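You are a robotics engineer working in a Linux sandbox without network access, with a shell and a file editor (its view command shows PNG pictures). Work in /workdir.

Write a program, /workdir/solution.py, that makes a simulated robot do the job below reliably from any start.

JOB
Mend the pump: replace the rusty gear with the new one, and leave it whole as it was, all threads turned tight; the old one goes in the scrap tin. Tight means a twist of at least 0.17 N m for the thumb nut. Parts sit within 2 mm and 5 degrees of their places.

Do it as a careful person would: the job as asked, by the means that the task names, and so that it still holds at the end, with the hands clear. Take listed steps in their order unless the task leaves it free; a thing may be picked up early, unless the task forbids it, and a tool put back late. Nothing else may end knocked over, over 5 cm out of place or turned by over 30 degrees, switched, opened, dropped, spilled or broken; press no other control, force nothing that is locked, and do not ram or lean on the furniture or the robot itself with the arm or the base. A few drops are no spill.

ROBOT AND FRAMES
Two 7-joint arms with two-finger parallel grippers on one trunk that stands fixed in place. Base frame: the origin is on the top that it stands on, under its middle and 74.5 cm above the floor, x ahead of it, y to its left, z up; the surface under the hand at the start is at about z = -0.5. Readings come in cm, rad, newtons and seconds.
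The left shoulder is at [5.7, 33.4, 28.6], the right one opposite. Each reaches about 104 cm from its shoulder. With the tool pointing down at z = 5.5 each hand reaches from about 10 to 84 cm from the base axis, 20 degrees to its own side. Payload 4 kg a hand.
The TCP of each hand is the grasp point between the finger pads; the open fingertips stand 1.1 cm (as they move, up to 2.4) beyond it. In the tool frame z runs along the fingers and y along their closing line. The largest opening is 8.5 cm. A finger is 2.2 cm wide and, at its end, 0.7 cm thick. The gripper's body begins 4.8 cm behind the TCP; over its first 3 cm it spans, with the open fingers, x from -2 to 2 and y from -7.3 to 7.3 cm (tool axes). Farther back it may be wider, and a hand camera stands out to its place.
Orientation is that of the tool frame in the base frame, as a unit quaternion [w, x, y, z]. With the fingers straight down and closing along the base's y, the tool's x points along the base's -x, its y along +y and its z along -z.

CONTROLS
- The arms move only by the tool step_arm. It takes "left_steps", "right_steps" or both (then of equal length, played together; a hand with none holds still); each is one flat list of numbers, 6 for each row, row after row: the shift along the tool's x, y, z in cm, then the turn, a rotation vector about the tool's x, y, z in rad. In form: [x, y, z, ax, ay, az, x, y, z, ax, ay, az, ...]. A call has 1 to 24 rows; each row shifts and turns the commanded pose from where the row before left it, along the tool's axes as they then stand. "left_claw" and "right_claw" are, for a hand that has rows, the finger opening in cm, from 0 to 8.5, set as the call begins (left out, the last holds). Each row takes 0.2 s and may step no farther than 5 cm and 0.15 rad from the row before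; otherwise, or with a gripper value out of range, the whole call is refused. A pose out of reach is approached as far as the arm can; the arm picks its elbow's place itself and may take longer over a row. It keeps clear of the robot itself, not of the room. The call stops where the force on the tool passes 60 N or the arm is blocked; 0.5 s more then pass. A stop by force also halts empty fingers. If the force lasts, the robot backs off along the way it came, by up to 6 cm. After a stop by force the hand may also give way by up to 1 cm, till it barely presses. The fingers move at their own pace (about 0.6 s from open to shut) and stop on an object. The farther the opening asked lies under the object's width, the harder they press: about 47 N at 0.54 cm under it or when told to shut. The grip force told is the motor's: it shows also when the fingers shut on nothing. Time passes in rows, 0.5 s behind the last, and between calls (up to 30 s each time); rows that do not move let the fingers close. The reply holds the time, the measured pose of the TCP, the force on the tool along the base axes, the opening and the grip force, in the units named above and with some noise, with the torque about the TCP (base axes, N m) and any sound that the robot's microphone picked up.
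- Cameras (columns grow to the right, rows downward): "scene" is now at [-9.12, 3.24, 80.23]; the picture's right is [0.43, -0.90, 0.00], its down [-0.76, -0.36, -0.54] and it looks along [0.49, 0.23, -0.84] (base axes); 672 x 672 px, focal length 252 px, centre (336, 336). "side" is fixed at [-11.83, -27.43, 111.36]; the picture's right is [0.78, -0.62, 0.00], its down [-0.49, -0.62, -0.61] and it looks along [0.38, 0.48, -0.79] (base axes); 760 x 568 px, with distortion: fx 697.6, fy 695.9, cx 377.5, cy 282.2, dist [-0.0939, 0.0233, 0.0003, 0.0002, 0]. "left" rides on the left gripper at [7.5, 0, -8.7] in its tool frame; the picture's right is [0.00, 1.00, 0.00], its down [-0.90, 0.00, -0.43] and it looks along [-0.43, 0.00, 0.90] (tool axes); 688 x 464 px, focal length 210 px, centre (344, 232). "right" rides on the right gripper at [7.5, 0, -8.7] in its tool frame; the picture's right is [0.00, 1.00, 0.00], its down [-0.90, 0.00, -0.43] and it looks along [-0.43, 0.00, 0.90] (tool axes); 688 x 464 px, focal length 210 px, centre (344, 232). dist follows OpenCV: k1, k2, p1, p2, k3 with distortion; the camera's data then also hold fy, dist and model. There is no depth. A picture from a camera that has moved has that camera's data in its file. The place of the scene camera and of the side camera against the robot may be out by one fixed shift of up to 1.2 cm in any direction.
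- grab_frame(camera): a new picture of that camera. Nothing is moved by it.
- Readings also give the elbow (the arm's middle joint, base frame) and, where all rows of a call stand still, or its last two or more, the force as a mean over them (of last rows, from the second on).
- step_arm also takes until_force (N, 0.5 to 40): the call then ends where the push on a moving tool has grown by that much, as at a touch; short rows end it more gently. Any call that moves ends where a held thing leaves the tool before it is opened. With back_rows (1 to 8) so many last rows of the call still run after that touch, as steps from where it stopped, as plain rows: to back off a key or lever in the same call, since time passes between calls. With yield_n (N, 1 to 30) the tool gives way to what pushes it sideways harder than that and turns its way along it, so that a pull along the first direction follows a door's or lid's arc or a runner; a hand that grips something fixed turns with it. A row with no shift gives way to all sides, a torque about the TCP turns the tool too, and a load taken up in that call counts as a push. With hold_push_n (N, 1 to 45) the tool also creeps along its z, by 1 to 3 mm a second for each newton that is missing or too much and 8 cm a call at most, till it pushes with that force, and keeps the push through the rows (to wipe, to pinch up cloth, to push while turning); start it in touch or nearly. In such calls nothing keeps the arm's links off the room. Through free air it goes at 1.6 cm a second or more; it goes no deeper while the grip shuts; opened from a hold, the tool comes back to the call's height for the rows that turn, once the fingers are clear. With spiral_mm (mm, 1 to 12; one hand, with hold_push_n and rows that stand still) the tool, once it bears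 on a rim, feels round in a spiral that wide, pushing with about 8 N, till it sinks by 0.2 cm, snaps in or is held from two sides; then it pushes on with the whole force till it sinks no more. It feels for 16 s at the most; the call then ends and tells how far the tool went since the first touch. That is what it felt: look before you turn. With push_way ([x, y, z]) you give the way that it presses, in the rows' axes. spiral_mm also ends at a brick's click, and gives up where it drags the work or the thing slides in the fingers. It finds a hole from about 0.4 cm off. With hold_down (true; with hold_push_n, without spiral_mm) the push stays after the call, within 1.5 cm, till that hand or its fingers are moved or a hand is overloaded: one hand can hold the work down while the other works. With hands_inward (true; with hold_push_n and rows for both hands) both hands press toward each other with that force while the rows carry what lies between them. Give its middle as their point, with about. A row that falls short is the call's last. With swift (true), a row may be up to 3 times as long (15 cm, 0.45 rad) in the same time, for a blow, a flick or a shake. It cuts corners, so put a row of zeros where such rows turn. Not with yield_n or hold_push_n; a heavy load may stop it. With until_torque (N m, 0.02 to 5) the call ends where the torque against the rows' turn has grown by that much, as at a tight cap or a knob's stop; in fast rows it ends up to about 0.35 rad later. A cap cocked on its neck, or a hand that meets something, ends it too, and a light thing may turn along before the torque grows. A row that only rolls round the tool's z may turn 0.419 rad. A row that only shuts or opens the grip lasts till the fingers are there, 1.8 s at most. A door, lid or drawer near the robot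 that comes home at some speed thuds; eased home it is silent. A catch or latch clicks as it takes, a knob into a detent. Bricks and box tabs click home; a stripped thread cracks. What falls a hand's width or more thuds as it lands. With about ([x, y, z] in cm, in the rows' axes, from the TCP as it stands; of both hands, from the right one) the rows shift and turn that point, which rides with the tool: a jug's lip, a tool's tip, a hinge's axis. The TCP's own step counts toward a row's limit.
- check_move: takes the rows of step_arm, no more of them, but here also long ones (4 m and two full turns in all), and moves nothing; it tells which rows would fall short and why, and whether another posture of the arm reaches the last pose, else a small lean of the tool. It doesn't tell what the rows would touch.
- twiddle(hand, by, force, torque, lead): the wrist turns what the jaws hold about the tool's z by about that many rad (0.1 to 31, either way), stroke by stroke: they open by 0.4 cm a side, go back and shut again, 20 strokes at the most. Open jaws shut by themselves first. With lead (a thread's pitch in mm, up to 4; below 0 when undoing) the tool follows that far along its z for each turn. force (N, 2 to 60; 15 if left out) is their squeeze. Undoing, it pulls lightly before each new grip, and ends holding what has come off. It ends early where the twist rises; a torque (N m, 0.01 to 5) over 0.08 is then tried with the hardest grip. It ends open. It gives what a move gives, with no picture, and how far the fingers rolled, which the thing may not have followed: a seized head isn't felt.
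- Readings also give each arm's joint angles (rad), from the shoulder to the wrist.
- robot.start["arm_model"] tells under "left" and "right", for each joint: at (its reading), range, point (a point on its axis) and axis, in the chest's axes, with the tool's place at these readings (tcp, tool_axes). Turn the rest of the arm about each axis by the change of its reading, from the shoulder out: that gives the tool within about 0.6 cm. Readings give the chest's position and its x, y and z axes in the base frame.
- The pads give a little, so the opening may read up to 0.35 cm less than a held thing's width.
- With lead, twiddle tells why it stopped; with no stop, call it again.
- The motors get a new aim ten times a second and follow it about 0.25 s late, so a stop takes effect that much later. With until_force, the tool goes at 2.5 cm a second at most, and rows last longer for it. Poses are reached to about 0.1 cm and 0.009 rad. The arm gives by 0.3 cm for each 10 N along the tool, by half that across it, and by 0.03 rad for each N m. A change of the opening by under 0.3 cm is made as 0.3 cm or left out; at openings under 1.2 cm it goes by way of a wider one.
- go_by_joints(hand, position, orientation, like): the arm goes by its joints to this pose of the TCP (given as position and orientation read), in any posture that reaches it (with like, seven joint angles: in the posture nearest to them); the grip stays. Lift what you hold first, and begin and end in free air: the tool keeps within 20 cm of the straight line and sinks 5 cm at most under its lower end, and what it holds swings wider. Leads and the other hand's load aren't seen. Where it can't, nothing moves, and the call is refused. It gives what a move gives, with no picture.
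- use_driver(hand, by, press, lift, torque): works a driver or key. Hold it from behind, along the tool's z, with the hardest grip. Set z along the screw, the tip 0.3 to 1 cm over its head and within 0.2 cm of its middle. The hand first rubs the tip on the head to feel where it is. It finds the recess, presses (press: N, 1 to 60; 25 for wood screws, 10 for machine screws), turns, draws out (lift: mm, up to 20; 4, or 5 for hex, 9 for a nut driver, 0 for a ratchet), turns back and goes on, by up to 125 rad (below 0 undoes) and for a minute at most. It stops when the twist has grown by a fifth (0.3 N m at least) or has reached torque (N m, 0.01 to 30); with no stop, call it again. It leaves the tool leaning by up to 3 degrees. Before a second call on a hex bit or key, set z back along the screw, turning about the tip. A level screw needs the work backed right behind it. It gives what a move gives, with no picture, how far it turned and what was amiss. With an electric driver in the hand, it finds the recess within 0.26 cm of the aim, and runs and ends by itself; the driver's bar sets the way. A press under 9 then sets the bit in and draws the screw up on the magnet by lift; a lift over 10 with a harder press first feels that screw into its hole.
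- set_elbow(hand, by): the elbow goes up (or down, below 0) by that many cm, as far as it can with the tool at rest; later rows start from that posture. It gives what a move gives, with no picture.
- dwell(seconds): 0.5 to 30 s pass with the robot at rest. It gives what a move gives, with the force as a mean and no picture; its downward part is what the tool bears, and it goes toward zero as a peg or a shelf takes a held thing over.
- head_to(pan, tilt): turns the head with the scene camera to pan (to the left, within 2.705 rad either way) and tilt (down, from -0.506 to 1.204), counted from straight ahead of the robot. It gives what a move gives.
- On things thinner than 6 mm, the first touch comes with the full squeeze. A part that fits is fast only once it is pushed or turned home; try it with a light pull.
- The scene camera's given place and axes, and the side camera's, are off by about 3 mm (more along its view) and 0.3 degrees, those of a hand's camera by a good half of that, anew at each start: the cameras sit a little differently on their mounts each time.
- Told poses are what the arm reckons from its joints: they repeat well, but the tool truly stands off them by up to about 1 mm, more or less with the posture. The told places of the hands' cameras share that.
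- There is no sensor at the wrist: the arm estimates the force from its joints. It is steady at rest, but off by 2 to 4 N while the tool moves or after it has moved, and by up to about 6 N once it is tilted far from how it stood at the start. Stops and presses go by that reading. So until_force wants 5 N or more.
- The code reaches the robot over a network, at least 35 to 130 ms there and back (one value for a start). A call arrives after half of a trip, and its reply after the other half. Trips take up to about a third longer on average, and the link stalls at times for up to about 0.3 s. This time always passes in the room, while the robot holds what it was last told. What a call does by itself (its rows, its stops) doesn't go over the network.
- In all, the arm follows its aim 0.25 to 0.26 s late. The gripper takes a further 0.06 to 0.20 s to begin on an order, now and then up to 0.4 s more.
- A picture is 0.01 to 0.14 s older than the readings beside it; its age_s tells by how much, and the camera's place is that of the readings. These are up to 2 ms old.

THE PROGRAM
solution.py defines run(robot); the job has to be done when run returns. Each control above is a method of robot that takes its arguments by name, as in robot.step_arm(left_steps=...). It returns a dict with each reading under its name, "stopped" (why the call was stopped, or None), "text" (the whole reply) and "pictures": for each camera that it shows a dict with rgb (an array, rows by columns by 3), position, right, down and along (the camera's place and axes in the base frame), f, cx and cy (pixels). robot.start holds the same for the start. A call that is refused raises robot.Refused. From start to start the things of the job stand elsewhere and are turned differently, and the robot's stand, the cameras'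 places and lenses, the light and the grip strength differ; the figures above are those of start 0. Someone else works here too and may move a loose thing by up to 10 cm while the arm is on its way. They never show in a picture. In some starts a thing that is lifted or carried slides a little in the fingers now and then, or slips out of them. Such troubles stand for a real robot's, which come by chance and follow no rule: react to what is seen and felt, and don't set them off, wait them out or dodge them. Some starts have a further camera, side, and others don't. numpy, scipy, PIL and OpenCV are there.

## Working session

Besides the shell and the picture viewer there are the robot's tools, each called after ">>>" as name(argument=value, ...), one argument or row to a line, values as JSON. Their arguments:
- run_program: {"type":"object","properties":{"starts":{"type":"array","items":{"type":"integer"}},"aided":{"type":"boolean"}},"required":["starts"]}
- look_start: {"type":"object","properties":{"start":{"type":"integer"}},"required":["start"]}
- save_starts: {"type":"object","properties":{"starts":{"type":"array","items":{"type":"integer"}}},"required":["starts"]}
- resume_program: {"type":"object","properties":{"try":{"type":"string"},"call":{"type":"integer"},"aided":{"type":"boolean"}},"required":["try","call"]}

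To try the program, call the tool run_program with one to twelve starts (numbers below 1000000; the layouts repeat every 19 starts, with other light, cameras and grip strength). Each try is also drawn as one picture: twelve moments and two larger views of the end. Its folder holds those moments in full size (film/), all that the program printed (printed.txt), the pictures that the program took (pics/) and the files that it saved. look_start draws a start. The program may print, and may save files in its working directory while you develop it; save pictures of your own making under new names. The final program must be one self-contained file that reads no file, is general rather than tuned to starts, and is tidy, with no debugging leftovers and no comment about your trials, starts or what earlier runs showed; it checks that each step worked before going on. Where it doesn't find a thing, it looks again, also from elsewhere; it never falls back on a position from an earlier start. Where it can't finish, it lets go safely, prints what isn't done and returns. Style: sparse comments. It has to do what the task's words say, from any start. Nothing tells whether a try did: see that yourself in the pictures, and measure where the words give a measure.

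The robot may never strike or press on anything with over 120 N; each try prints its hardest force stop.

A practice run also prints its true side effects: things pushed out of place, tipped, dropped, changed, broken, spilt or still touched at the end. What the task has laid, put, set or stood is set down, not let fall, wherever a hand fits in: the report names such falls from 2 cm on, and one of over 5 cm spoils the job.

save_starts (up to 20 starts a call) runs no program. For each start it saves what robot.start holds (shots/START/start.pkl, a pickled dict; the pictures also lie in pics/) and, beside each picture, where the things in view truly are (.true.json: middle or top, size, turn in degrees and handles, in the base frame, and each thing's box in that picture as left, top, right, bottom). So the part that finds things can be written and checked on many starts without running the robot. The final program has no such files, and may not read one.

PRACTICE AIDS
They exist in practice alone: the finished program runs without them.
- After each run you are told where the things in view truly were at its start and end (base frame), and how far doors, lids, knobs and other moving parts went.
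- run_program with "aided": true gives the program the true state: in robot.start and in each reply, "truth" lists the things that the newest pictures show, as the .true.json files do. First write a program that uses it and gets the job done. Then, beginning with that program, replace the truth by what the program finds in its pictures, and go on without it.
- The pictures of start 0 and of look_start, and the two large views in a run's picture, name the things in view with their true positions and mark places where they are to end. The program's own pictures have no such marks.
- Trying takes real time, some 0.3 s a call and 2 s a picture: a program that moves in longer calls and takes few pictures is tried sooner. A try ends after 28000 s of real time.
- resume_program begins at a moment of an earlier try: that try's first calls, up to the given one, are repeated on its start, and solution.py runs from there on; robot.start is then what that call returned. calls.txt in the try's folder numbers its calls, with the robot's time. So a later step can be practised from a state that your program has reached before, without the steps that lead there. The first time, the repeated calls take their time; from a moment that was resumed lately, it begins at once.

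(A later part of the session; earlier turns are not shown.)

```bash
cd /workdir && sed -n 1,520p job.py
```

```text
# The job

DEPTH = 1.8  # how far beyond the TCP a part is held
PLAY = 1.2  # how much wider than a part the fingers open
CLEAR, CLOSE, SURVEY = 7.6, 10.0, 19.0  # heights over the board: to pass the pump, and to look
SWEEP = 2.1  # the wrist's swing to either side in a stroke
LEAD = SWEEP / np.pi * PITCH  # a nut's travel in a stroke
SLANTS = np.radians([-35, 60])  # within these the hand stays clear of the board


@dataclass(eq=False)
class Thing:
    name: str
    part: Part
    tint: tuple
    seat: np.ndarray = None  # its pose in the pump
    fitted: bool = True
    place: np.ndarray = None  # where it was last known to lie loose


@dataclass(eq=False)
class Load:
    thing: Thing
    width: float
    hold: np.ndarray  # its pose in the tool frame
    look: np.ndarray  # that pose as the hand's camera saw it
    slid: bool = False

    @property
    def skew(self):
        """The tool's slant at which the load is upright."""
        return np.arctan2(self.hold[0, 2], -self.hold[2, 2])

    def lowest(self, hand):
        return self.thing.part.lowest(hand @ self.hold)


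def hull(opening):
    """Points on the hand in the tool frame: fingers, body, camera and, last, the wrist."""
    profile = [(0.8, 0), (0.9, 0.9), (1.1, 1.8), (1.6, 2.7), (2.3, 3.6), (3.8, 5.2)]
    points = [(x, side * (opening / 2 + y), fingertip(opening) - z) for x in (-1.1, 0, 1.1) for side in (-1, 1) for y, z in profile]
    points += [(x, y, z) for y in (-3, 0, 3) for x, z in [(-3.5, -6), (-4, -12), (9.5, -7.5), (-5, -20), (5, -20)]]
    return np.array(points + [6 * level(angle) - 34 * UP for angle in range(6)] + [-HAND * UP])


class Bench:
    """The working arm at the board: finds, takes and lays down loose things."""

    def __init__(self, robot):
        self.robot = robot
        self.arm, self.idle = Arm(robot, "left"), Arm(robot, "right")
        self.mount = np.zeros(6)
        self.board = self.pump = self.wood = self.load = self.kept_free = None
        self.views, self.bad_spots, self.bad_hands = [], [], []
        self.nuts = [Thing("thumb nut", NUT, BRASS, frame([x, y, NUT_SEAT])) for x, y in STUDS]
        self.cover = Thing("cover", COVER, STEEL, frame(COVER_SEAT * UP))
        self.drive = Thing("drive gear", DRIVE_GEAR, STEEL, frame([-AXLE, 0, GEAR_SEAT]))
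        self.old = Thing("rusty gear", GEAR, RUST, frame([AXLE, 0, GEAR_SEAT]))
        self.new = Thing("new gear", GEAR, STEEL, fitted=False)
        self.tin = Thing("scrap tin", TIN, RED, fitted=False)
        self.things = self.nuts + [self.cover, self.drive, self.old, self.new, self.tin]

    def over(self, p, height):
        return np.r_[p[:2], self.board[2, 3] + height]

    def assembly(self, without=None):
        """The parts that are in the pump or in the hand, with their poses."""
        parts = [(BODY, self.pump)] + [(thing.part, self.pump @ thing.seat) for thing in self.things if thing.fitted]
        if self.load:
            parts.append((self.load.thing.part, self.arm.pose @ self.load.hold))
        return [(part, pose) for part, pose in parts if part is not without]

    def beyond(self, points):
        """How far the points lie past the board's long edge that is away from the robot."""
        back = inv(self.board)
        return -np.sign(back[1, 3]) * carry(back, points)[..., 1] - BOARD_HALF[1]

    def skyline(self, points, target=None):
        """How high things other than the target may stand at the points; the leaflet leans away past the board."""
        ground = points * [1, 1, 0] + self.board[2, 3] * UP
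        hue, busy, seen = surface(self.views, ground)
        bare = (seen & (norm(hue - self.wood, axis=2) / 0.22 + busy @ [0.75, 2.0] < 1)).any(0)
        if target and target.place is not None:
            bare |= apart(ground, target.place) < target.part.half[0] + 1.2
        height = np.where(bare, 0, 2.5)
        for part, pose in self.assembly()[:-1 if self.load else None]:
            local = carry(inv(pose), ground)[:, :2]
            for x, y, half_x, half_y, radius, _, top in part.solids:
                near = norm(np.maximum(abs(local - [x, y]) - [half_x, half_y], 0), axis=1) < radius + 0.4
                height[near] = np.maximum(height[near], pose[2, 3] + top - self.board[2, 3])
        return np.maximum(height, 2 * (self.beyond(ground) - 1.5))

    def strain(self, p, margin=0):
        """By how many cm places lie outside the region where the upright hand turns freely."""
        reach = apart(p, self.arm.shoulder)
        limits = np.array([30 - reach, reach - 66, 23 - apart(p, self.idle.shoulder), 20 - apart(p, 0 * UP)])
        return np.maximum(limits + margin, 0).sum(0) + np.maximum(abs(carry(inv(self.board), p)[..., 1]) - 11, 0)

    def free_spot(self, part, near, room=0.8):
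        """A spot of bare board for the part; the greater room is, the farther it keeps from other things."""
        layout = grid(BOARD_HALF[0] - 2, BOARD_HALF[1] - 2, 0.25)
        ground = carry(self.board, layout)
        taken = blur(self.skyline(ground.reshape(-1, 3)).reshape(ground.shape[:2]) > 0, 1.5) > 0.33
        zones = [(self.pump[:3, 3], COVER.half + 1.5)] + [(spot, 1) for spot in self.bad_spots]
        zones += [(thing.place, thing.part.half) for thing in self.things if thing.place is not None]
        if part is not COVER:
            zones.append((self.kept_free, COVER.half))
        for middle, half in zones:
            taken |= (abs((ground - middle) @ self.board[:3, :2]) < half).all(2)
        barred = cv2.dilate(np.uint8(taken), np.ones(2 * np.int32(4 * part.half) + 1))
        gap = cv2.distanceTransform(1 - barred, cv2.DIST_L2, 5) / 4
        overhang = np.maximum(abs(layout[..., :2]) + part.half + 0.8 - BOARD_HALF, 0).sum(2)
        cost = 250 * (barred + np.exp(-gap / room)) + 60 * overhang + apart(ground, near)
        cost += 1.5 * self.strain(ground, 7) + 1.5 * self.strain(ground) ** 2
        return ground[np.unravel_index(cost.argmin(), cost.shape)]

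    def choose(self, hands, costs, opening, target=None):
        """The cheapest of the hand's poses that the arm reaches, with clearance counted in."""
        hands = np.array(hands)
        points = np.array([carry(hand, hull(opening)) for hand in hands])
        tops = self.board[2, 3] + self.skyline(points.reshape(-1, 3), target).reshape(points.shape[:2])
        reach = norm(points[:, -1] - self.arm.shoulder, axis=1)
        wrists = np.array([self.arm.wrist(hand) for hand in hands])
        limits = [reach - 69, 28 - reach, 12 - apart(points, 0 * UP).min(1), 14 - apart(points, self.idle.shoulder).min(1)]
        costs = costs + 4 * np.maximum(tops - points[..., 2], 0).sum(1) + 3 * np.maximum(limits, 0).sum(0)
        costs += 150 * np.maximum([0.22 - self.arm.bend(hand) for hand in hands], 0)
        costs += 0.2 * abs(wrists - self.arm.wrist(self.arm.aim)) + 20 * np.maximum(abs(wrists) - 2.2, 0)

        def like(hand):
            return np.exp(-((hands - hand)[:, :3, :3] ** 2).sum((1, 2)) / 0.2)

        for hand in self.bad_hands:
            costs += 30 * like(hand) * (apart(hands[:, :3, 3], hand[:3, 3]) < 3)
        for _ in range(30):
            hand = hands[costs.argmin()]
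            if self.arm.reaches(self.route(hand)):
                return hand
            costs += 20 * like(hand)
        raise Mishap("no pose for the hand is in reach")

    def check_load(self):
        """Notice a load that has gone; over its seat it may have fallen back onto it."""
        if self.load and self.arm.width < 0.5 * self.load.width:
            thing, self.load = self.load.thing, None
            thing.place = self.arm.p
            self.arm.rest(24)
            if thing.seat is not None and thing is not self.cover:
                thing.fitted = apart(thing.place, (self.pump @ thing.seat)[:3, 3]) < 2
            raise Mishap(f"the {thing.name} slipped out")

    def go(self, hand, pace, **options):
        rows = self.arm.rows([hand], pace)
        for stage in np.array_split(rows, 1 if "until_force" in options else len(rows) // 10 + 1):
            self.arm.raise_elbow()
            stop = self.arm.step(stage, **options)
            if stop:
                self.arm.rest(3)
            self.check_load()
            if stop:
                raise Mishap(stop)

    def route(self, hand):
        """Up, across and down to the pose, with the fingers and their load clear of the pump."""
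        ends, height = [self.arm.aim, hand], hand[2, 3]
        for end in ends:
            hang = end[2, 3] - self.load.lowest(end) if self.load else 0
            height = max(height, self.board[2, 3] + CLEAR + max(hang, 2.3) + 3 * norm(end[:2, 2]))
        return [raised(end, max(height - end[2, 3], 0)) for end in ends] + [hand]

    def travel(self, hand, claw=None):
        up, across, down = self.route(hand)
        if up[2, 3] > self.arm.aim[2, 3] + 0.2:
            self.go(up, pace=2)
        self.go(across, claw=claw, pace=2.5 if self.load else 4)
        if down[2, 3] < across[2, 3]:
            self.go(down, pace=0.5, until_force=10)

    def snap(self):
        self.arm.rest(1)
        picture = self.robot.grab_frame(camera=self.arm.hand)["pictures"][self.arm.hand]
        return View(picture, self.mount, self.arm.pose, self.arm.width)

    def circle(self, spot, height=CLOSE, turns=(2.1, 0, -2.1)):
        """Look at a spot from several sides, or from as near as the hand can come."""
        way = np.linspace(spot, self.board[:3, 3], 60)
        centre = way[self.strain(way).argmin()]
        turns, shortfall = np.array(turns), apart(centre, spot)
        if shortfall > 4:
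            turns = np.clip(wrap(bearing(spot - centre) - self.arm.outward(centre) + 0.65 * turns), -2.6, 2.6)
        views = []
        for turn in sorted(turns, reverse=bool(self.arm.wrist(self.arm.aim) > turns.mean())):
            heading = self.arm.outward(centre) + turn
            p = self.over(centre - 3 * level(heading), min(height + 0.3 * shortfall, SURVEY + 3))
            try:
                self.travel(self.route(frame(p, tool(heading)))[1], None if self.load else 8.5)
            except Mishap as mishap:
                if str(mishap) != SHORT:
                    raise
            views.append(self.snap())
        self.views = views
        return views

    def known(self, thing, points):
        """Which points lie on the other things whose places are known."""
        mask = np.zeros(np.shape(points)[:-1], bool)
        for other in self.things:
            if other is thing:
                continue
            if other.fitted and other.part is thing.part:
                mask |= apart(points, (self.pump @ other.seat)[:3, 3]) < other.part.half[1]
            elif other.place is not None and other.part is thing.part:
                mask |= apart(points, other.place) < 1.6 * other.part.half[1]
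        return mask

    def candidates(self, thing, views, tried):
        """Spots where the views show something like the thing, the likeliest first."""
        ground = carry(self.board, grid(BOARD_HALF[0] + 16, BOARD_HALF[1] + 16, 0.25) + thing.part.middle * UP)
        hue, busy, seen = surface(views, ground.reshape(-1, 3))
        like, busy = (
            blur(((value * seen).sum(0) / (seen.sum(0) + 0.3)).reshape(ground.shape[:2]), 2.2 * thing.part.half[1])
            for value in (likeness(hue - self.wood, thing.tint), busy[..., 1])
        )
        score = like ** 2 if thing.part in (COVER, TIN) else (like + 0.2) * busy ** 2
        score[(abs(carry(inv(self.board), ground)[..., :2]) > BOARD_HALF).any(2)] *= 0.4
        score[self.beyond(ground) > 2] *= 0.1
        score[(abs(carry(inv(self.pump), ground)[..., :2]) < COVER.half + 3).all(2)] *= 0.12
        for other in (self.cover, self.tin):
            if other is not thing and other.place is not None:
                score[apart(ground, other.place) < 7] *= 0.2
        if thing.place is not None:
            score /= 1 + (apart(ground, thing.place) / 14) ** 2
        for spot in tried:
            score[apart(ground, spot) < thing.part.half[1] + 0.5] = 0
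        score[self.known(thing, ground)] = 0
        return [ground[at] for at in peaks(score, ground, 2 * thing.part.half[1], 3)]

    def tinted(self, thing, views, centre):
        """Whether what lies at the centre has the thing's colour rather than another's."""
        hue, _, seen = surface(views, centre + grid(1, 1, 0.2).reshape(-1, 3) * 0.6 * thing.part.half[1])
        share = {tint: (likeness(hue - self.wood, tint) * seen).sum() for tint in (BRASS, STEEL, RUST, thing.tint)}
        return share[thing.tint] > 0.4 * max(share.values())

    def recognise(self, thing, views, spot, tilts, heights):
        """The thing's match and pose near the spot, if it lies at about one of these tilts and heights."""
        part, others = thing.part, self.assembly()
        reach = 1.2 + 0.3 * part.half[0]
        shifts = grid(reach, reach, 0.2)[:, :, None] + np.outer([-0.25, 0, 0.25], UP)
        poses = [pose for height in heights for pose in part.resting(self.over(spot, height), tilts)]
        freedom = FLAT if part is TIN else FREE
        score, pose = best_fit(views, part, poses, shifts, freedom, others)
        centre, tip = part.centre(pose), swing(pose[:3, 2] * np.sign(pose[2, 2]))
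        if norm(tip) * part.half[0] < 0.28:
            pose = refine(views, part, frame(centre, rot(-tip)) @ frame(-centre) @ pose, freedom * (LEVEL > 0), others)
        in_body = (abs(carry(inv(self.pump), centre)) < [*COVER.half, COVER_SEAT + 0.5]).all()
        mistaken = self.known(thing, centre) or (in_body and part is COVER) or not self.tinted(thing, views, centre)
        return 0 if mistaken else score, pose

    def inspect(self, thing, spot):
        """Look at the spot for the thing: on the board, else on the pump or on whatever is there, else leaning."""
        part, views, best = thing.part, self.circle(spot), (0, None)
        on_pump = (abs(carry(inv(self.pump), spot)[:2]) < COVER.half + part.half).all()
        levels = np.arange(1, 8) * 0.75 if on_pump else [-1.5, -0.75, 0.75]
        for tilts, heights in (part.tilts, [0]), (part.tilts, levels), (part.leans, [0]):
            if tilts and best[0] < 1.1 * part.sure:
                best = max(best, self.recognise(thing, views, spot, tilts, heights), key=lambda fit: fit[0])
        return best

    def sightings(self, thing):
        """Ever wider searches for the thing, each giving a match and a pose."""
        tried, stations = [], [carry(self.board, [along, 0, 0]) for along in (0, 20, -20)]
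        if thing.place is not None:
            yield self.inspect(thing, thing.place)
            stations = [None, thing.place] + stations
        for station in stations:
            views = self.views if station is None else self.circle(station, SURVEY)
            for spot in self.candidates(thing, views, tried):
                yield self.inspect(thing, spot)
                tried.append(spot)

    def find(self, thing):
        best = 0, None
        for count, sighting in enumerate(self.sightings(thing)):
            best = max(best, sighting, key=lambda fit: fit[0])
            if best[0] > thing.part.sure * (1 - 0.02 * count):
                thing.place = thing.part.centre(best[1])
                return best[1]
        raise Trouble(f"the {thing.name} is nowhere to be seen")

    def plan_grip(self, thing, pose):
        """A pose for the hand, along the thing's axis or else skewed about the closing line, and the width."""
        part = thing.part
        height, width = part.grips[0 if pose[2, 2] > 0.5 else -1]
        lowest, askew = part.lowest(pose), 35 if pose[2, 2] > 0.99 else 6
        spins = [0, np.pi] if part is COVER else bearing(pose[2]) + np.arange(24) * np.pi / 12
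        hands, costs = [], []
        for spin in spins:
            for skew in np.radians(np.arange(-145, 146, 5)):
                R = pose[:3, :3] @ slanted(spin, skew)
                slant = np.arctan2(R[2, 0], -R[2, 2])
                if abs(slant - np.clip(slant, *SLANTS)) > 0.05 or abs(R[2, 1]) > (0.45 if skew else 0.8):
                    continue
                hand = frame(carry(pose, (height + 0.7 * abs(np.sin(skew))) * UP) - DEPTH * R[:, 2], R)
                lift = max(0, lowest + 0.2 - carry(hand, hull(width))[:, 2].min())
                hands.append(raised(hand, lift))
                left_over = abs(skew - np.clip(skew, *SLANTS))
                costs.append(60 * left_over + askew * (skew != 0) + 2 * abs(skew) + 8 * abs(R[2, 1]) + 5 * lift - slant)
        if not hands:
            raise Mishap("there is no way to grip it")
        return self.choose(hands, costs, width + PLAY, thing), width

    def pick(self, thing, pose):
        part, others = thing.part, self.assembly(thing.part)
        hand, width = self.plan_grip(thing, pose)
        self.bad_hands.append(hand)
        above = hand @ frame(-4.5 * UP)
        self.travel(above, width + PLAY)
        self.arm.settle(above)
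        views = [self.snap()]
        seen = refine(views, part, pose, 0.1 * FLAT, others, spans=(3, 2, 1.5))
        if not thing.fitted and match(views, part, seen, others) < 0.35 * part.sure:
            raise Mishap(f"the {thing.name} is no longer where it was")
        self.go(frame(part.centre(seen) - part.centre(pose)) @ hand, pace=0.5, until_force=8)
        self.squeeze(thing, width)
        self.bad_hands.clear()
        self.take_up(thing, width, inv(hand) @ pose)

    def squeeze(self, thing, width):
        self.arm.claw(0)
        if self.arm.width > width + 0.2:
            self.arm.rest(3)
        if abs(self.arm.width - width) > 0.45:
            self.arm.claw(width + PLAY)
            raise Mishap(f"the fingers missed the {thing.name}")

    def take_up(self, thing, width, hold):
        """Note how the gripped thing lies in the fingers, and lift it clear."""
        look = refine([self.snap().from_hand()], thing.part, hold, IN_FINGERS)
        start = self.arm.aim
        if self.arm.move(raised(start, 3.8), pace=0.5, until_force=15) and self.arm.width > width / 2:
            self.arm.move(start, pace=0.3, until_force=25)
            self.arm.claw(width + PLAY)
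            raise Mishap(f"the {thing.name} does not lift")
        self.load, thing.fitted, thing.place = Load(thing, width, hold, look), False, None
        self.check_load()
        self.arm.aim = self.arm.pose

    def check_hold(self):
        """Follow a load that has slid in the fingers; returns the picture."""
        view, load = self.snap(), self.load
        self.check_load()
        part, views = load.thing.part, [view.from_hand()]
        swings = [frame(DEPTH * UP, rot([0, angle, 0])) @ frame(-DEPTH * UP) for angle in np.arange(-3, 4) * 0.12]
        score, look = best_fit(views, part, [turn @ load.look for turn in swings], grid(0.8, 0, 0.1), IN_FINGERS)
        if score > match(views, part, load.look) + 0.13:
            load.hold, load.look, load.slid = look @ inv(load.look) @ load.hold, look, True
        return view

    def lower(self, hand, margin=0.8):
        """Go down till the load meets something; returns how far above the pose that is."""
        quick, gap = self.arm.rows([raised(hand, margin)], 0.45), np.inf
        for _ in range(4):
            slow = [np.r_[-0.15 * hand[2, :3], 0, 0, 0]] * int(((margin if quick else gap) + 1.0) / 0.15)
            stop = self.arm.step(quick + slow, until_force=6)
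            self.check_load()
            if stop == SHORT:
                raise Mishap(stop)
            quick, before, gap = [], gap, self.arm.p[2] - hand[2, 3]
            # An early touch counts only when it is felt twice.
            if gap < 0.2 or before - gap < 0.15:
                break
        return gap

    def release(self):
        load, self.load = self.load, None
        load.thing.place = load.thing.part.centre(self.arm.pose @ load.hold)
        self.arm.claw(load.width + PLAY)
        self.arm.rest(1)
        self.arm.move(self.arm.aim @ frame(-3 * UP), pace=1)
        self.arm.aim = self.arm.pose

    def plan_rest(self, spot, care):
        """A pose for the hand at which the load rests on the spot; care is how much it matters that it be upright."""
        load, headings = self.load, np.arange(24) * np.pi / 12
        if load.thing is self.cover:
            headings = [heading_and_lean(self.board @ inv(load.hold))[0]]
        hands, costs = [], []
        for slant in [np.clip(load.skew, *SLANTS), *np.linspace(*SLANTS, 13)]:
            for heading in headings:
                hand = frame(0, slanted(heading, slant))
                foot = [*load.thing.part.centre(hand @ load.hold)[:2], load.lowest(hand)]
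                hands.append(frame(spot - foot) @ hand)
                costs.append(care * abs(slant - load.skew))
        return self.choose(hands, costs, load.width + PLAY)

    def put_aside(self, thing):
        """Stand the load on a free spot of the board, as nearly upright as the grip allows."""
        self.check_hold()
        spot = self.kept_free
        if thing is not self.cover or self.bad_spots:
            spot = self.free_spot(thing.part, self.arm.p, 0.8 + 2 * min(abs(self.load.skew), 1))
        self.bad_spots.append(spot)
        hand = self.plan_rest(spot, 60)
        self.travel(raised(hand, 1.5))
        if self.lower(hand) > 0.8:
            raise Mishap("something is in the way")
        self.bad_spots.clear()
        self.release()


class Job(Bench):
    def park(self):
        """Draw the idle hand in and swing it away, but no farther from the board's line than need be."""
        arm = self.idle
        arm.move(raised(arm.aim, max(35 - arm.p[2], 0)))
        swings = arm.outward(arm.p) + np.sign(arm.shoulder[1]) * np.arange(0, 1.8, 0.1)
        places = np.array([arm.shoulder + 29 * level(angle) + 8 * UP for angle in np.clip(swings, -1.3, 1.3)])
        sideways = abs(carry(inv(self.board), places)[:, 1])
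        arm.move(arm.upright(places[0]))
        for place in places[sideways <= max(24, sideways[0])][::-4][::-1]:
            arm.move(arm.upright(place))

    def spot_pump(self, guess):
        """Look down on the guessed pose; true if the cover is there."""
        self.board = guess
        self.arm, self.idle = sorted((self.arm, self.idle), key=lambda arm: abs(apart(arm.shoulder, guess[:3, 3]) - 47))
        self.park()
        above = self.arm.upright(self.over(guess[:3, 3], SURVEY + 2))
        self.arm.move(raised(above, max(self.arm.p[2] - above[2, 3], 0)))
        self.arm.move(above)
        poses = [spun(raised(guess, z), angle) for z in np.arange(1.2, 4.3, 0.75) for angle in np.arange(-3, 4) * 0.05]
        score, cover = best_fit([self.snap()], COVER, poses, grid(4, 4, 0.25), LEVEL)
        self.board = self.pump = cover @ inv(self.cover.seat)
        return score > 0.33

    def find_pump(self):
        self.arm.retract()
        self.idle.retract()
        pan, tilt = self.robot.start["head pan, tilt"]
        for way in (pan, 0.0, 0.7, -0.7):
            self.robot.head_to(pan=way, tilt=tilt)
            view = View(self.robot.grab_frame(camera="scene")["pictures"]["scene"])
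            if any(self.spot_pump(guess) and self.calibrate() for guess in pump_guesses(view)):
                return self.measure_pump()
        raise Trouble("the pump is nowhere to be seen")

    def calibrate(self):
        """Find from four sides how the hand's camera sits on its mount; true if they all show the cover."""
        self.mount[:] = 0
        views = self.circle(self.pump[:3, 3], CLOSE + 0.3, (2.36, 0.8, -0.8, -2.36))
        covers = [best_fit([view], COVER, [self.pump @ self.cover.seat], grid(1.6, 1.6, 0.1), LEVEL)[1] for view in views]
        cover = frame(np.mean(covers, 0)[:3, 3], covers[0][:3, :3])
        self.mount[:3] = np.mean([(cover - one)[:3, 3] @ view.told[:3, :3] for one, view in zip(covers, views)], 0)
        cover = refine(views, COVER, cover, LEVEL, self.assembly(COVER), mount=self.mount)
        self.pump = cover @ inv(self.cover.seat)
        return match(views, COVER, cover, self.assembly(COVER)) > 0.5

    def measure_pump(self):
        """Tell the pump's rusty end, and take its height by touch."""
        views, cover = self.views, self.pump @ self.cover.seat
        hue, _, seen = surface(views, carry(self.pump, outline(0, 0, 9, 9, 1, 0)[:, :3]))
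        self.wood = np.median(hue[seen], 0)
        shafts = [surface(views, carry(cover, disc(x, 0, 0.3, 2.0)[:, :3]))[0] for x in (-AXLE, AXLE)]
        if ((shafts[0] - shafts[1]) @ np.subtract(RUST, STEEL)).mean() > 0:
            self.pump = spun(self.pump, np.pi)
        self.board = self.pump
        boss = carry(self.pump, [1.2, 0, BOSS_TOP + fingertip(0)])
        hand = self.arm.upright(boss, wrap(bearing(self.pump[:3, 0]) - self.arm.outward(boss), np.pi))
        for _ in range(3):
            self.travel(raised(hand, 2), claw=0)
            error = self.lower(hand, 1.0)
            self.arm.move(raised(hand, 2.2))
            if abs(error) < 0.8:
                self.mount[:3] += error * views[0].told[2, :3]
                self.board = self.pump = raised(self.pump, error)
                self.kept_free = self.free_spot(COVER, boss)
                return
        raise Trouble("the cover is not where it is seen")

    def track(self, views, reach=0.6):
        """Follow the pump, which has some play on the board; true if the views show it."""
        part, seat = (COVER, self.cover.seat) if self.cover.fitted else (BODY, np.eye(4))
        score, pose = best_fit(views, part, [self.pump @ seat], grid(reach, reach, 0.2), FLAT, self.assembly(part))
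        if score > 0.5:
            self.pump = pose @ inv(seat)
        return score > 0.5

    def view_pump(self):
        for reach in (0.6, 11):
            views = self.circle(self.pump[:3, 3])
            if self.track(views, reach):
                return views
        raise Mishap("the pump is not to be seen")

    def rise(self, thing, views):
        """How far above its seat the views show the thing, or None if it is not on its axle."""
        part = SUNK_GEAR if thing.part is GEAR else thing.part
        poses = [spun(self.pump @ thing.seat, spin) for spin in part.spins]
        shifts = np.outer(np.arange(0, 1.3, 0.15), UP)
        score, pose = best_fit(views, part, poses, shifts, ON_AXLE, self.assembly(thing.part))
        offset = (inv(self.pump @ thing.seat) @ pose)[:3, 3]
        return max(offset[2], 0) if score > 0.8 * part.sure and norm(offset[:2]) < 0.25 else None

    def at_nut(self, nut, height):
        """The TCP's place for the nut at this height on its stud, with the fingertips above the cover's boss."""
        return carry(self.pump @ nut.seat, (max(height, 0.36) + NUT.grips[0][0] + DEPTH) * UP)

    def stroke(self, nut, height, way, **options):
        """Wind the open hand back, grip the nut at this height, and turn it: down for way 1, up for -1."""
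        arm, p = self.arm, self.at_nut(nut, height)
        arm.claw(3.3)
        arm.aim = arm.pose
        arm.move(arm.upright(p))
        arm.twist(arm.wrist(arm.aim) - way * SWEEP)
        arm.raise_elbow()
        arm.settle(arm.upright(p))
        self.squeeze(nut, NUT.grips[0][1])
        return self.turn(way, **options)
```

```bash
cd /workdir && sed -n 520,740p job.py; cat dev.py
```

```text
    def turn(self, way, **options):
        """Turn the gripped nut as far as the wrist goes; returns its travel on the thread."""
        start = self.arm.wrist(self.arm.aim)
        angle = start + way * SWEEP
        self.arm.twist(angle, angle / (2 * np.pi) * PITCH, **options)
        return abs(start - self.arm.wrist(self.arm.aim)) / (2 * np.pi) * PITCH

    def threaded(self):
        """Whether the gripped nut withstands a light pull."""
        self.arm.rest(1)
        start, height = self.arm.aim, self.arm.p[2]
        self.arm.step(self.arm.rows([raised(start, 0.35)]) + [STILL] * 2)
        held = self.arm.p[2] - height < 0.2
        self.arm.move(start)
        return held

    def unscrew(self, nut, height):
        top, (grip, width) = THREAD_TOP - NUT_SEAT, NUT.grips[0]
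        hand = self.arm.upright(self.at_nut(nut, height), -SWEEP)
        self.travel(raised(hand, 2.5), claw=3.3)
        self.arm.settle(raised(hand, 2.5))
        self.go(hand, pace=0.5, until_force=8)
        for _ in range(18):
            height += self.stroke(nut, min(height, top - LEAD / 2), -1)
            if height > top and not self.threaded():
                return self.take_up(nut, width, frame((grip + DEPTH) * UP, tool(0)))
        self.arm.claw(3.3)
        raise Mishap("the nut does not come off")

    def take(self, thing):
        if thing.fitted:
            views = self.view_pump()
            height = 0 if thing is self.cover else self.rise(thing, views)
            if height is None:
                thing.fitted, thing.place = False, (self.pump @ thing.seat)[:3, 3]
            elif thing.part is NUT:
                return self.unscrew(thing, height)
            else:
                if thing.part is GEAR:
                    thing.seat = self.meshing(views)
                return self.pick(thing, raised(self.pump @ thing.seat, height))
        pose = self.find(thing)
        if thing is self.cover and pose[:3, 0] @ self.pump[:3, 0] < 0:
            pose = spun(pose, np.pi)
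        return self.pick(thing, pose)

    def meshing(self, views):
        """The seat of a gear whose teeth fall between the drive gear's."""
        poses = [spun(self.pump @ self.drive.seat, spin) for spin in np.arange(6) * TOOTH / 6]
        score, pose = best_fit(views, DRIVE_GEAR, poses, np.zeros(3), ON_AXLE * (FLAT > 0))
        if score > DRIVE_GEAR.sure:
            self.drive.seat = spun(frame(self.drive.seat[:3, 3]), bearing((inv(self.pump) @ pose)[:3, 0]))
        return spun(frame([AXLE, 0, GEAR_SEAT]), TOOTH / 2 - bearing(self.drive.seat[:3, 0]))

    def scrap(self, gear):
        tin = self.find(self.tin)
        hand = self.plan_rest(carry(tin, TIN_FLOOR * UP), 8)
        self.travel(raised(hand, 4.5))
        views, others = [self.snap()], self.assembly()
        if match(views, TIN, refine(views, TIN, tin, 0.3 * FLAT, others), others) < 0.4:
            raise Mishap("the tin is no longer where it was")
        if self.lower(hand, 1.2) > 1.4:
            raise Mishap("the gear does not reach the tin's floor")
        self.release()

    def hand_for(self, seat, wrist):
        """The hand's pose that puts the load on the seat, with the wrist as near that angle as may be."""
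        target, part = self.pump @ seat, self.load.thing.part
        turn = wrap(wrist - self.arm.wrist(target @ inv(self.load.hold)))
        if part.period:
            turn -= wrap(turn, 2 * np.pi if part is COVER else part.period)
        return spun(target, turn) @ inv(self.load.hold)

    def insert(self, thing, seat, wrist, depth):
        """Slide the load down onto the seat; if it won't go, lay it down to be taken afresh."""
        for _ in range(2 if abs(self.load.skew) < 0.06 else 0):
            above = raised(self.hand_for(seat, wrist), depth + 1)
            self.travel(above)
            self.arm.settle(above)
            view = self.check_hold()
            if self.load.slid:
                break
            if thing is not self.cover:
                self.track([view], 0.2)
            hand = self.hand_for(seat, wrist)
            self.arm.settle(raised(hand, depth + 0.6))
            gap = self.lower(hand, depth + 0.4)
            if gap > 0.4:
                gap = self.coax(hand)
            if gap < 0.4:
                return
            self.go(raised(self.arm.aim, 1.5), pace=0.5)
        self.put_aside(thing)
        raise Mishap(f"the {thing.name} needs a fresh grip")

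    def coax(self, hand):
        """Feel for the way in under a light push; returns how far above the pose the hand stays."""
        if self.load.thing.part is GEAR:
            self.arm.step([[0, 0, 0, 0, 0, 0.04 * way] for way in [1] * 3 + [-1] * 6 + [1] * 3], hold_push_n=4)
        if self.arm.p[2] - hand[2, 3] > 0.4:
            self.arm.step([STILL] * 2, hold_push_n=8, spiral_mm=3)
        self.check_load()
        self.arm.aim = self.arm.pose
        return self.arm.p[2] - hand[2, 3]

    def along_pump(self):
        return wrap(bearing(self.pump[:3, 0]) - self.arm.outward(self.pump[:3, 3]), np.pi)

    def fit_gear(self, gear):
        self.insert(gear, gear.seat, self.along_pump(), 2.8)
        self.release()
        gear.fitted, gear.place = True, None
        height = self.rise(gear, self.view_pump())
        if height is None or height > 0.25:
            raise Mishap("the gear is not on its seat")

    def fit_cover(self, cover):
        self.insert(cover, cover.seat, 0, 3.5)
        self.release()
        views = self.circle(self.pump[:3, 3])
        pose = refine(views, COVER, self.pump @ cover.seat, FREE, self.assembly())
        corners = carry(inv(self.pump @ cover.seat) @ pose, [(x, y, 0) for x, y in STUDS])
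        if match(views, COVER, pose, self.assembly()) < 0.55 or corners[:, 2].max() > 0.3:
            raise Mishap("the cover is not on its seat")
        cover.fitted, cover.place = True, None
        self.track(views)

    def fit_nut(self, nut):
        height = THREAD_TOP - NUT_SEAT
        self.insert(nut, raised(nut.seat, height), SWEEP, 1.0)
        self.load, nut.fitted = None, True
        for _ in range(5):
            height -= self.stroke(nut, height, 1)
            if height < THREAD_TOP - NUT_SEAT - 1.5 * LEAD and self.threaded():
                return self.tighten(nut, height)
        self.arm.claw(3.3)
        raise Mishap("the nut does not take the thread")

    def tighten(self, nut, height):
        """Run the nut down and on till the fingers, at their hardest, slip on it: that is tight enough."""
        for _ in range(3):
            for _ in range(18):
                height -= self.stroke(nut, height, 1)
                if height < -PITCH:
                    break
            self.stroke(nut, 0, 1, pace=0.15, until_torque=0.2)
            resists = "torque" in (self.arm.reply["stopped"] or "")
            self.arm.claw(3.3)
            self.arm.aim = self.arm.pose
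            height = self.rise(nut, self.view_pump())
            if height is None:
                break
            if resists and height < 0.15:
                return
        raise Mishap("the nut does not come tight")

    def bring(self, thing, finish):
        """Take the thing and hand it to finish, over again after a mishap."""
        for _ in range(8):
            try:
                if not self.load:
                    self.take(thing)
                elif finish == self.put_aside:
                    self.circle(self.arm.p, SURVEY)
                return finish(thing)
            except Mishap as mishap:
                print(f"Once more with the {thing.name}: {mishap}.")
                if str(mishap) == SHORT:
                    self.arm.retract()
        raise Trouble(f"too many mishaps with the {thing.name}")

    def uncover(self):
        self.circle(self.kept_free)
        self.kept_free = self.free_spot(COVER, self.kept_free)
        self.bring(self.cover, self.put_aside)

    def change_gear(self):
        self.old.seat, self.new.seat = None, self.meshing(self.view_pump())
        self.bring(self.new, self.fit_gear)

    def withdraw(self):
        """Lay down what is still held, and take the hand away."""
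        if self.load:
            try:
                self.put_aside(self.load.thing)
            except Trouble:
                self.arm.move(raised(self.arm.aim, -20), pace=0.4, until_force=6)
        self.arm.claw(min(self.arm.width + PLAY, 8.5))
        self.arm.move(raised(self.arm.aim, max(25 - self.arm.p[2], 0)))


def run(robot):
    job = Job(robot)
    steps = [("find the pump", job.find_pump, ()), ("find the scrap tin", job.find, (job.tin,))]
    steps += [(f"take off nut {n}", job.bring, (nut, job.put_aside)) for n, nut in enumerate(job.nuts, 1)]
    steps += [
        ("take off the cover", job.uncover, ()),
        ("put the rusty gear in the tin", job.bring, (job.old, job.scrap)),
        ("fit the new gear", job.change_gear, ()),
        ("refit the cover", job.bring, (job.cover, job.fit_cover)),
    ]
    steps += [(f"refit and tighten nut {n}", job.bring, (nut, job.fit_nut)) for n, nut in enumerate(job.nuts, 1)]
    for index, (_, action, arguments) in enumerate(steps):
        try:
            action(*arguments)
        except (Trouble, robot.Refused) as trouble:
            print(f"Stopped: {trouble}. Not done: {', '.join(step[0] for step in steps[index:])}.")
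            break
    else:
        print("The pump is mended.")
    job.withdraw()


# ---- DEV ----
import pickle, time, sys, traceback
np.set_printoptions(precision=2, suppress=True, linewidth=220)
LOG = []
class Guard:
    def __init__(s, robot, calls=3500, secs=4800):
        s._r, s._n, s._t, s.count, s.t = robot, calls, time.time() + secs, 0, 0
        s.sag = s.elb = 0; s.job = None; s.far = (-99, 0)
        s.start, s.Refused, s.truth = robot.start, robot.Refused, robot.start.get('truth')
    def __getattr__(s, k):
        def f(**kw):
            s.count += 1
            if s.count > s._n or time.time() > s._t: raise SystemExit('guard')
            r = getattr(s._r, k)(**kw)
            s.t = r.get('t', s.t)
            for h, y in (('left', 33.4), ('right', -33.4)):
                if h + '_elbow' in r:
                    w = np.array(r[h + '_position']) - 31 * Rotation.from_quat(np.roll(r[h + '_orientation'], -1)).as_matrix()[:, 2]
                    s.sag = max(s.sag, abs(np.subtract(r[h + '_elbow'], [6, y, 0]) @ level(bearing(w - [6, y, 0]) + np.pi / 2)))
                    if s.job and s.job.board is not None: s.far = max(s.far, (round(s.job.beyond(r[h + '_elbow'])), s.count))
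            s.elb += k == 'set_elbow'
            if k == 'grab_frame': s.truth = r.get('truth'); s.pic = r['pictures'][kw['camera']]
            else:
                x = [l for l in r['text'].split('\n') if not l.startswith(('left_','right_','chest','head','t:', 'every row', 'left joints', 'right joints', 'stops so far', 'hardest press'))]
                x = ' | '.join(x).replace("the force on the tool changed by as much as was asked; the commanded pose now lies on the row's line, as far along as the tool got", 'touch')
                if x: print('      !', s.count, k, x.replace('out of reach, approached as far as the arm can', 'SHORT').replace(' (1 is at the shoulder)', '')[:260])
            return r
        return f
SHOTS = []
def brief(x, job):
    if isinstance(x, np.ndarray) and x.shape == (4, 4):
        return f'<{x[:3,3]} yaw {np.degrees(bearing(x[:3,0])):.1f} tilt {np.degrees(np.arccos(np.clip(x[2,2],-1,1))):.1f}>'
    if isinstance(x, Thing): return x.name
    if isinstance(x, (list, tuple)): return '[' + ' '.join(brief(y, job) for y in x[:4]) + ']'
    if isinstance(x, (float, np.floating)): return f'{x:.2f}'
    if isinstance(x, (View, Part)): return type(x).__name__[0]
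    if callable(x): return x.__name__
    if isinstance(x, np.ndarray) and x.size > 6: return '..'
    return str(x)
def trace(name, args=True, truth=False):
    f = getattr(Job, name)
    def g(self, *a, **k):
        if name == 'bring': print('==', brief(a, self))
        r = f(self, *a, **k)
        A = self.arm; x = ''
        if name in ('stroke', 'threaded', 'lower', 'coax'):
            x = f"z {A.p[2]-self.board[2,3]:.2f} F {A.read('force')} Tz {A.read('ft_torque')[2]} w {A.width} j {A.read('joint angles')[[2,4,6]]}"
        if name in ('lower', 'coax'): x = f"d {(A.p-a[0][:3,3])[:2]} " + x
        if name in ('check_hold', 'take_up') and self.load: x = f'hold {brief(self.load.hold, self)} slid {self.load.slid}'
        if name in ('track', 'measure_pump', 'spot_pump'): x = brief(self.pump, self) + (str(self.mount) if name != 'track' else '')
        print(self.robot.count, f't{self.robot.t:.0f}', name, brief(a, self) if args else '', '->', brief(r, self), x)
        if truth and self.robot.truth:
            n = {'cover': 'pump cover'}.get(a[0].name, a[0].name) if a and isinstance(a[0], Thing) else 'pump body'
            print('        true', [(t['centre'], t['yaw'], t['tilt']) for t in self.robot.truth if t['name'] == n])
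        sys.stdout.flush()
        return r
    g.__name__ = name
    setattr(Job, name, g)
for n in 'bring stroke threaded free_spot recognise check_hold meshing'.split(): trace(n)
for n in 'lower coax choose candidates track spot_pump calibrate'.split(): trace(n, False)
for n in 'rise find measure_pump take_up'.split(): trace(n, False, True)
_snap = Job.snap
def snap(self):
    v = _snap(self); self.robot.job = self
    p = dict(self.robot.pic); p['rgb'] = cv2.imencode('.jpg', p['rgb'], [cv2.IMWRITE_JPEG_QUALITY, 97, cv2.IMWRITE_JPEG_SAMPLING_FACTOR, 0x111111])[1]
    SHOTS.append(dict(p, call=self.robot.count, hand=v.hand, w=v.opening, truth=self.robot.truth, mount=self.mount, pump=self.pump, board=self.board, wood=self.wood, load=self.load and (self.load.thing.name, self.load.hold, self.load.look), by=[f.name for f in traceback.extract_stack() if f.name != 'g'][-4:-1]))
    return v
Job.snap = snap
_run = run
def run(robot):
    out, t0 = sys.stdout, time.time()
    sys.stdout = open('log.txt', 'w')
    g = Guard(robot)
    try: globals().get('experiment', _run)(g)
    except BaseException: traceback.print_exc(file=sys.stdout)
    finally:
        sys.stdout.close(); sys.stdout = out
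        pickle.dump(SHOTS, open('shots.pkl', 'wb'))
        L = open('log.txt').read().split('\n')
        print(g.count, 'calls', g.t, 's', round(time.time() - t0), 'real;', sum(l.startswith('Once') for l in L), 'mishaps; sag', round(g.sag), g.elb, g.far, ([l for l in L if l.startswith(('Stopped', 'The pump'))] or [L[-2]])[0][:90])
```

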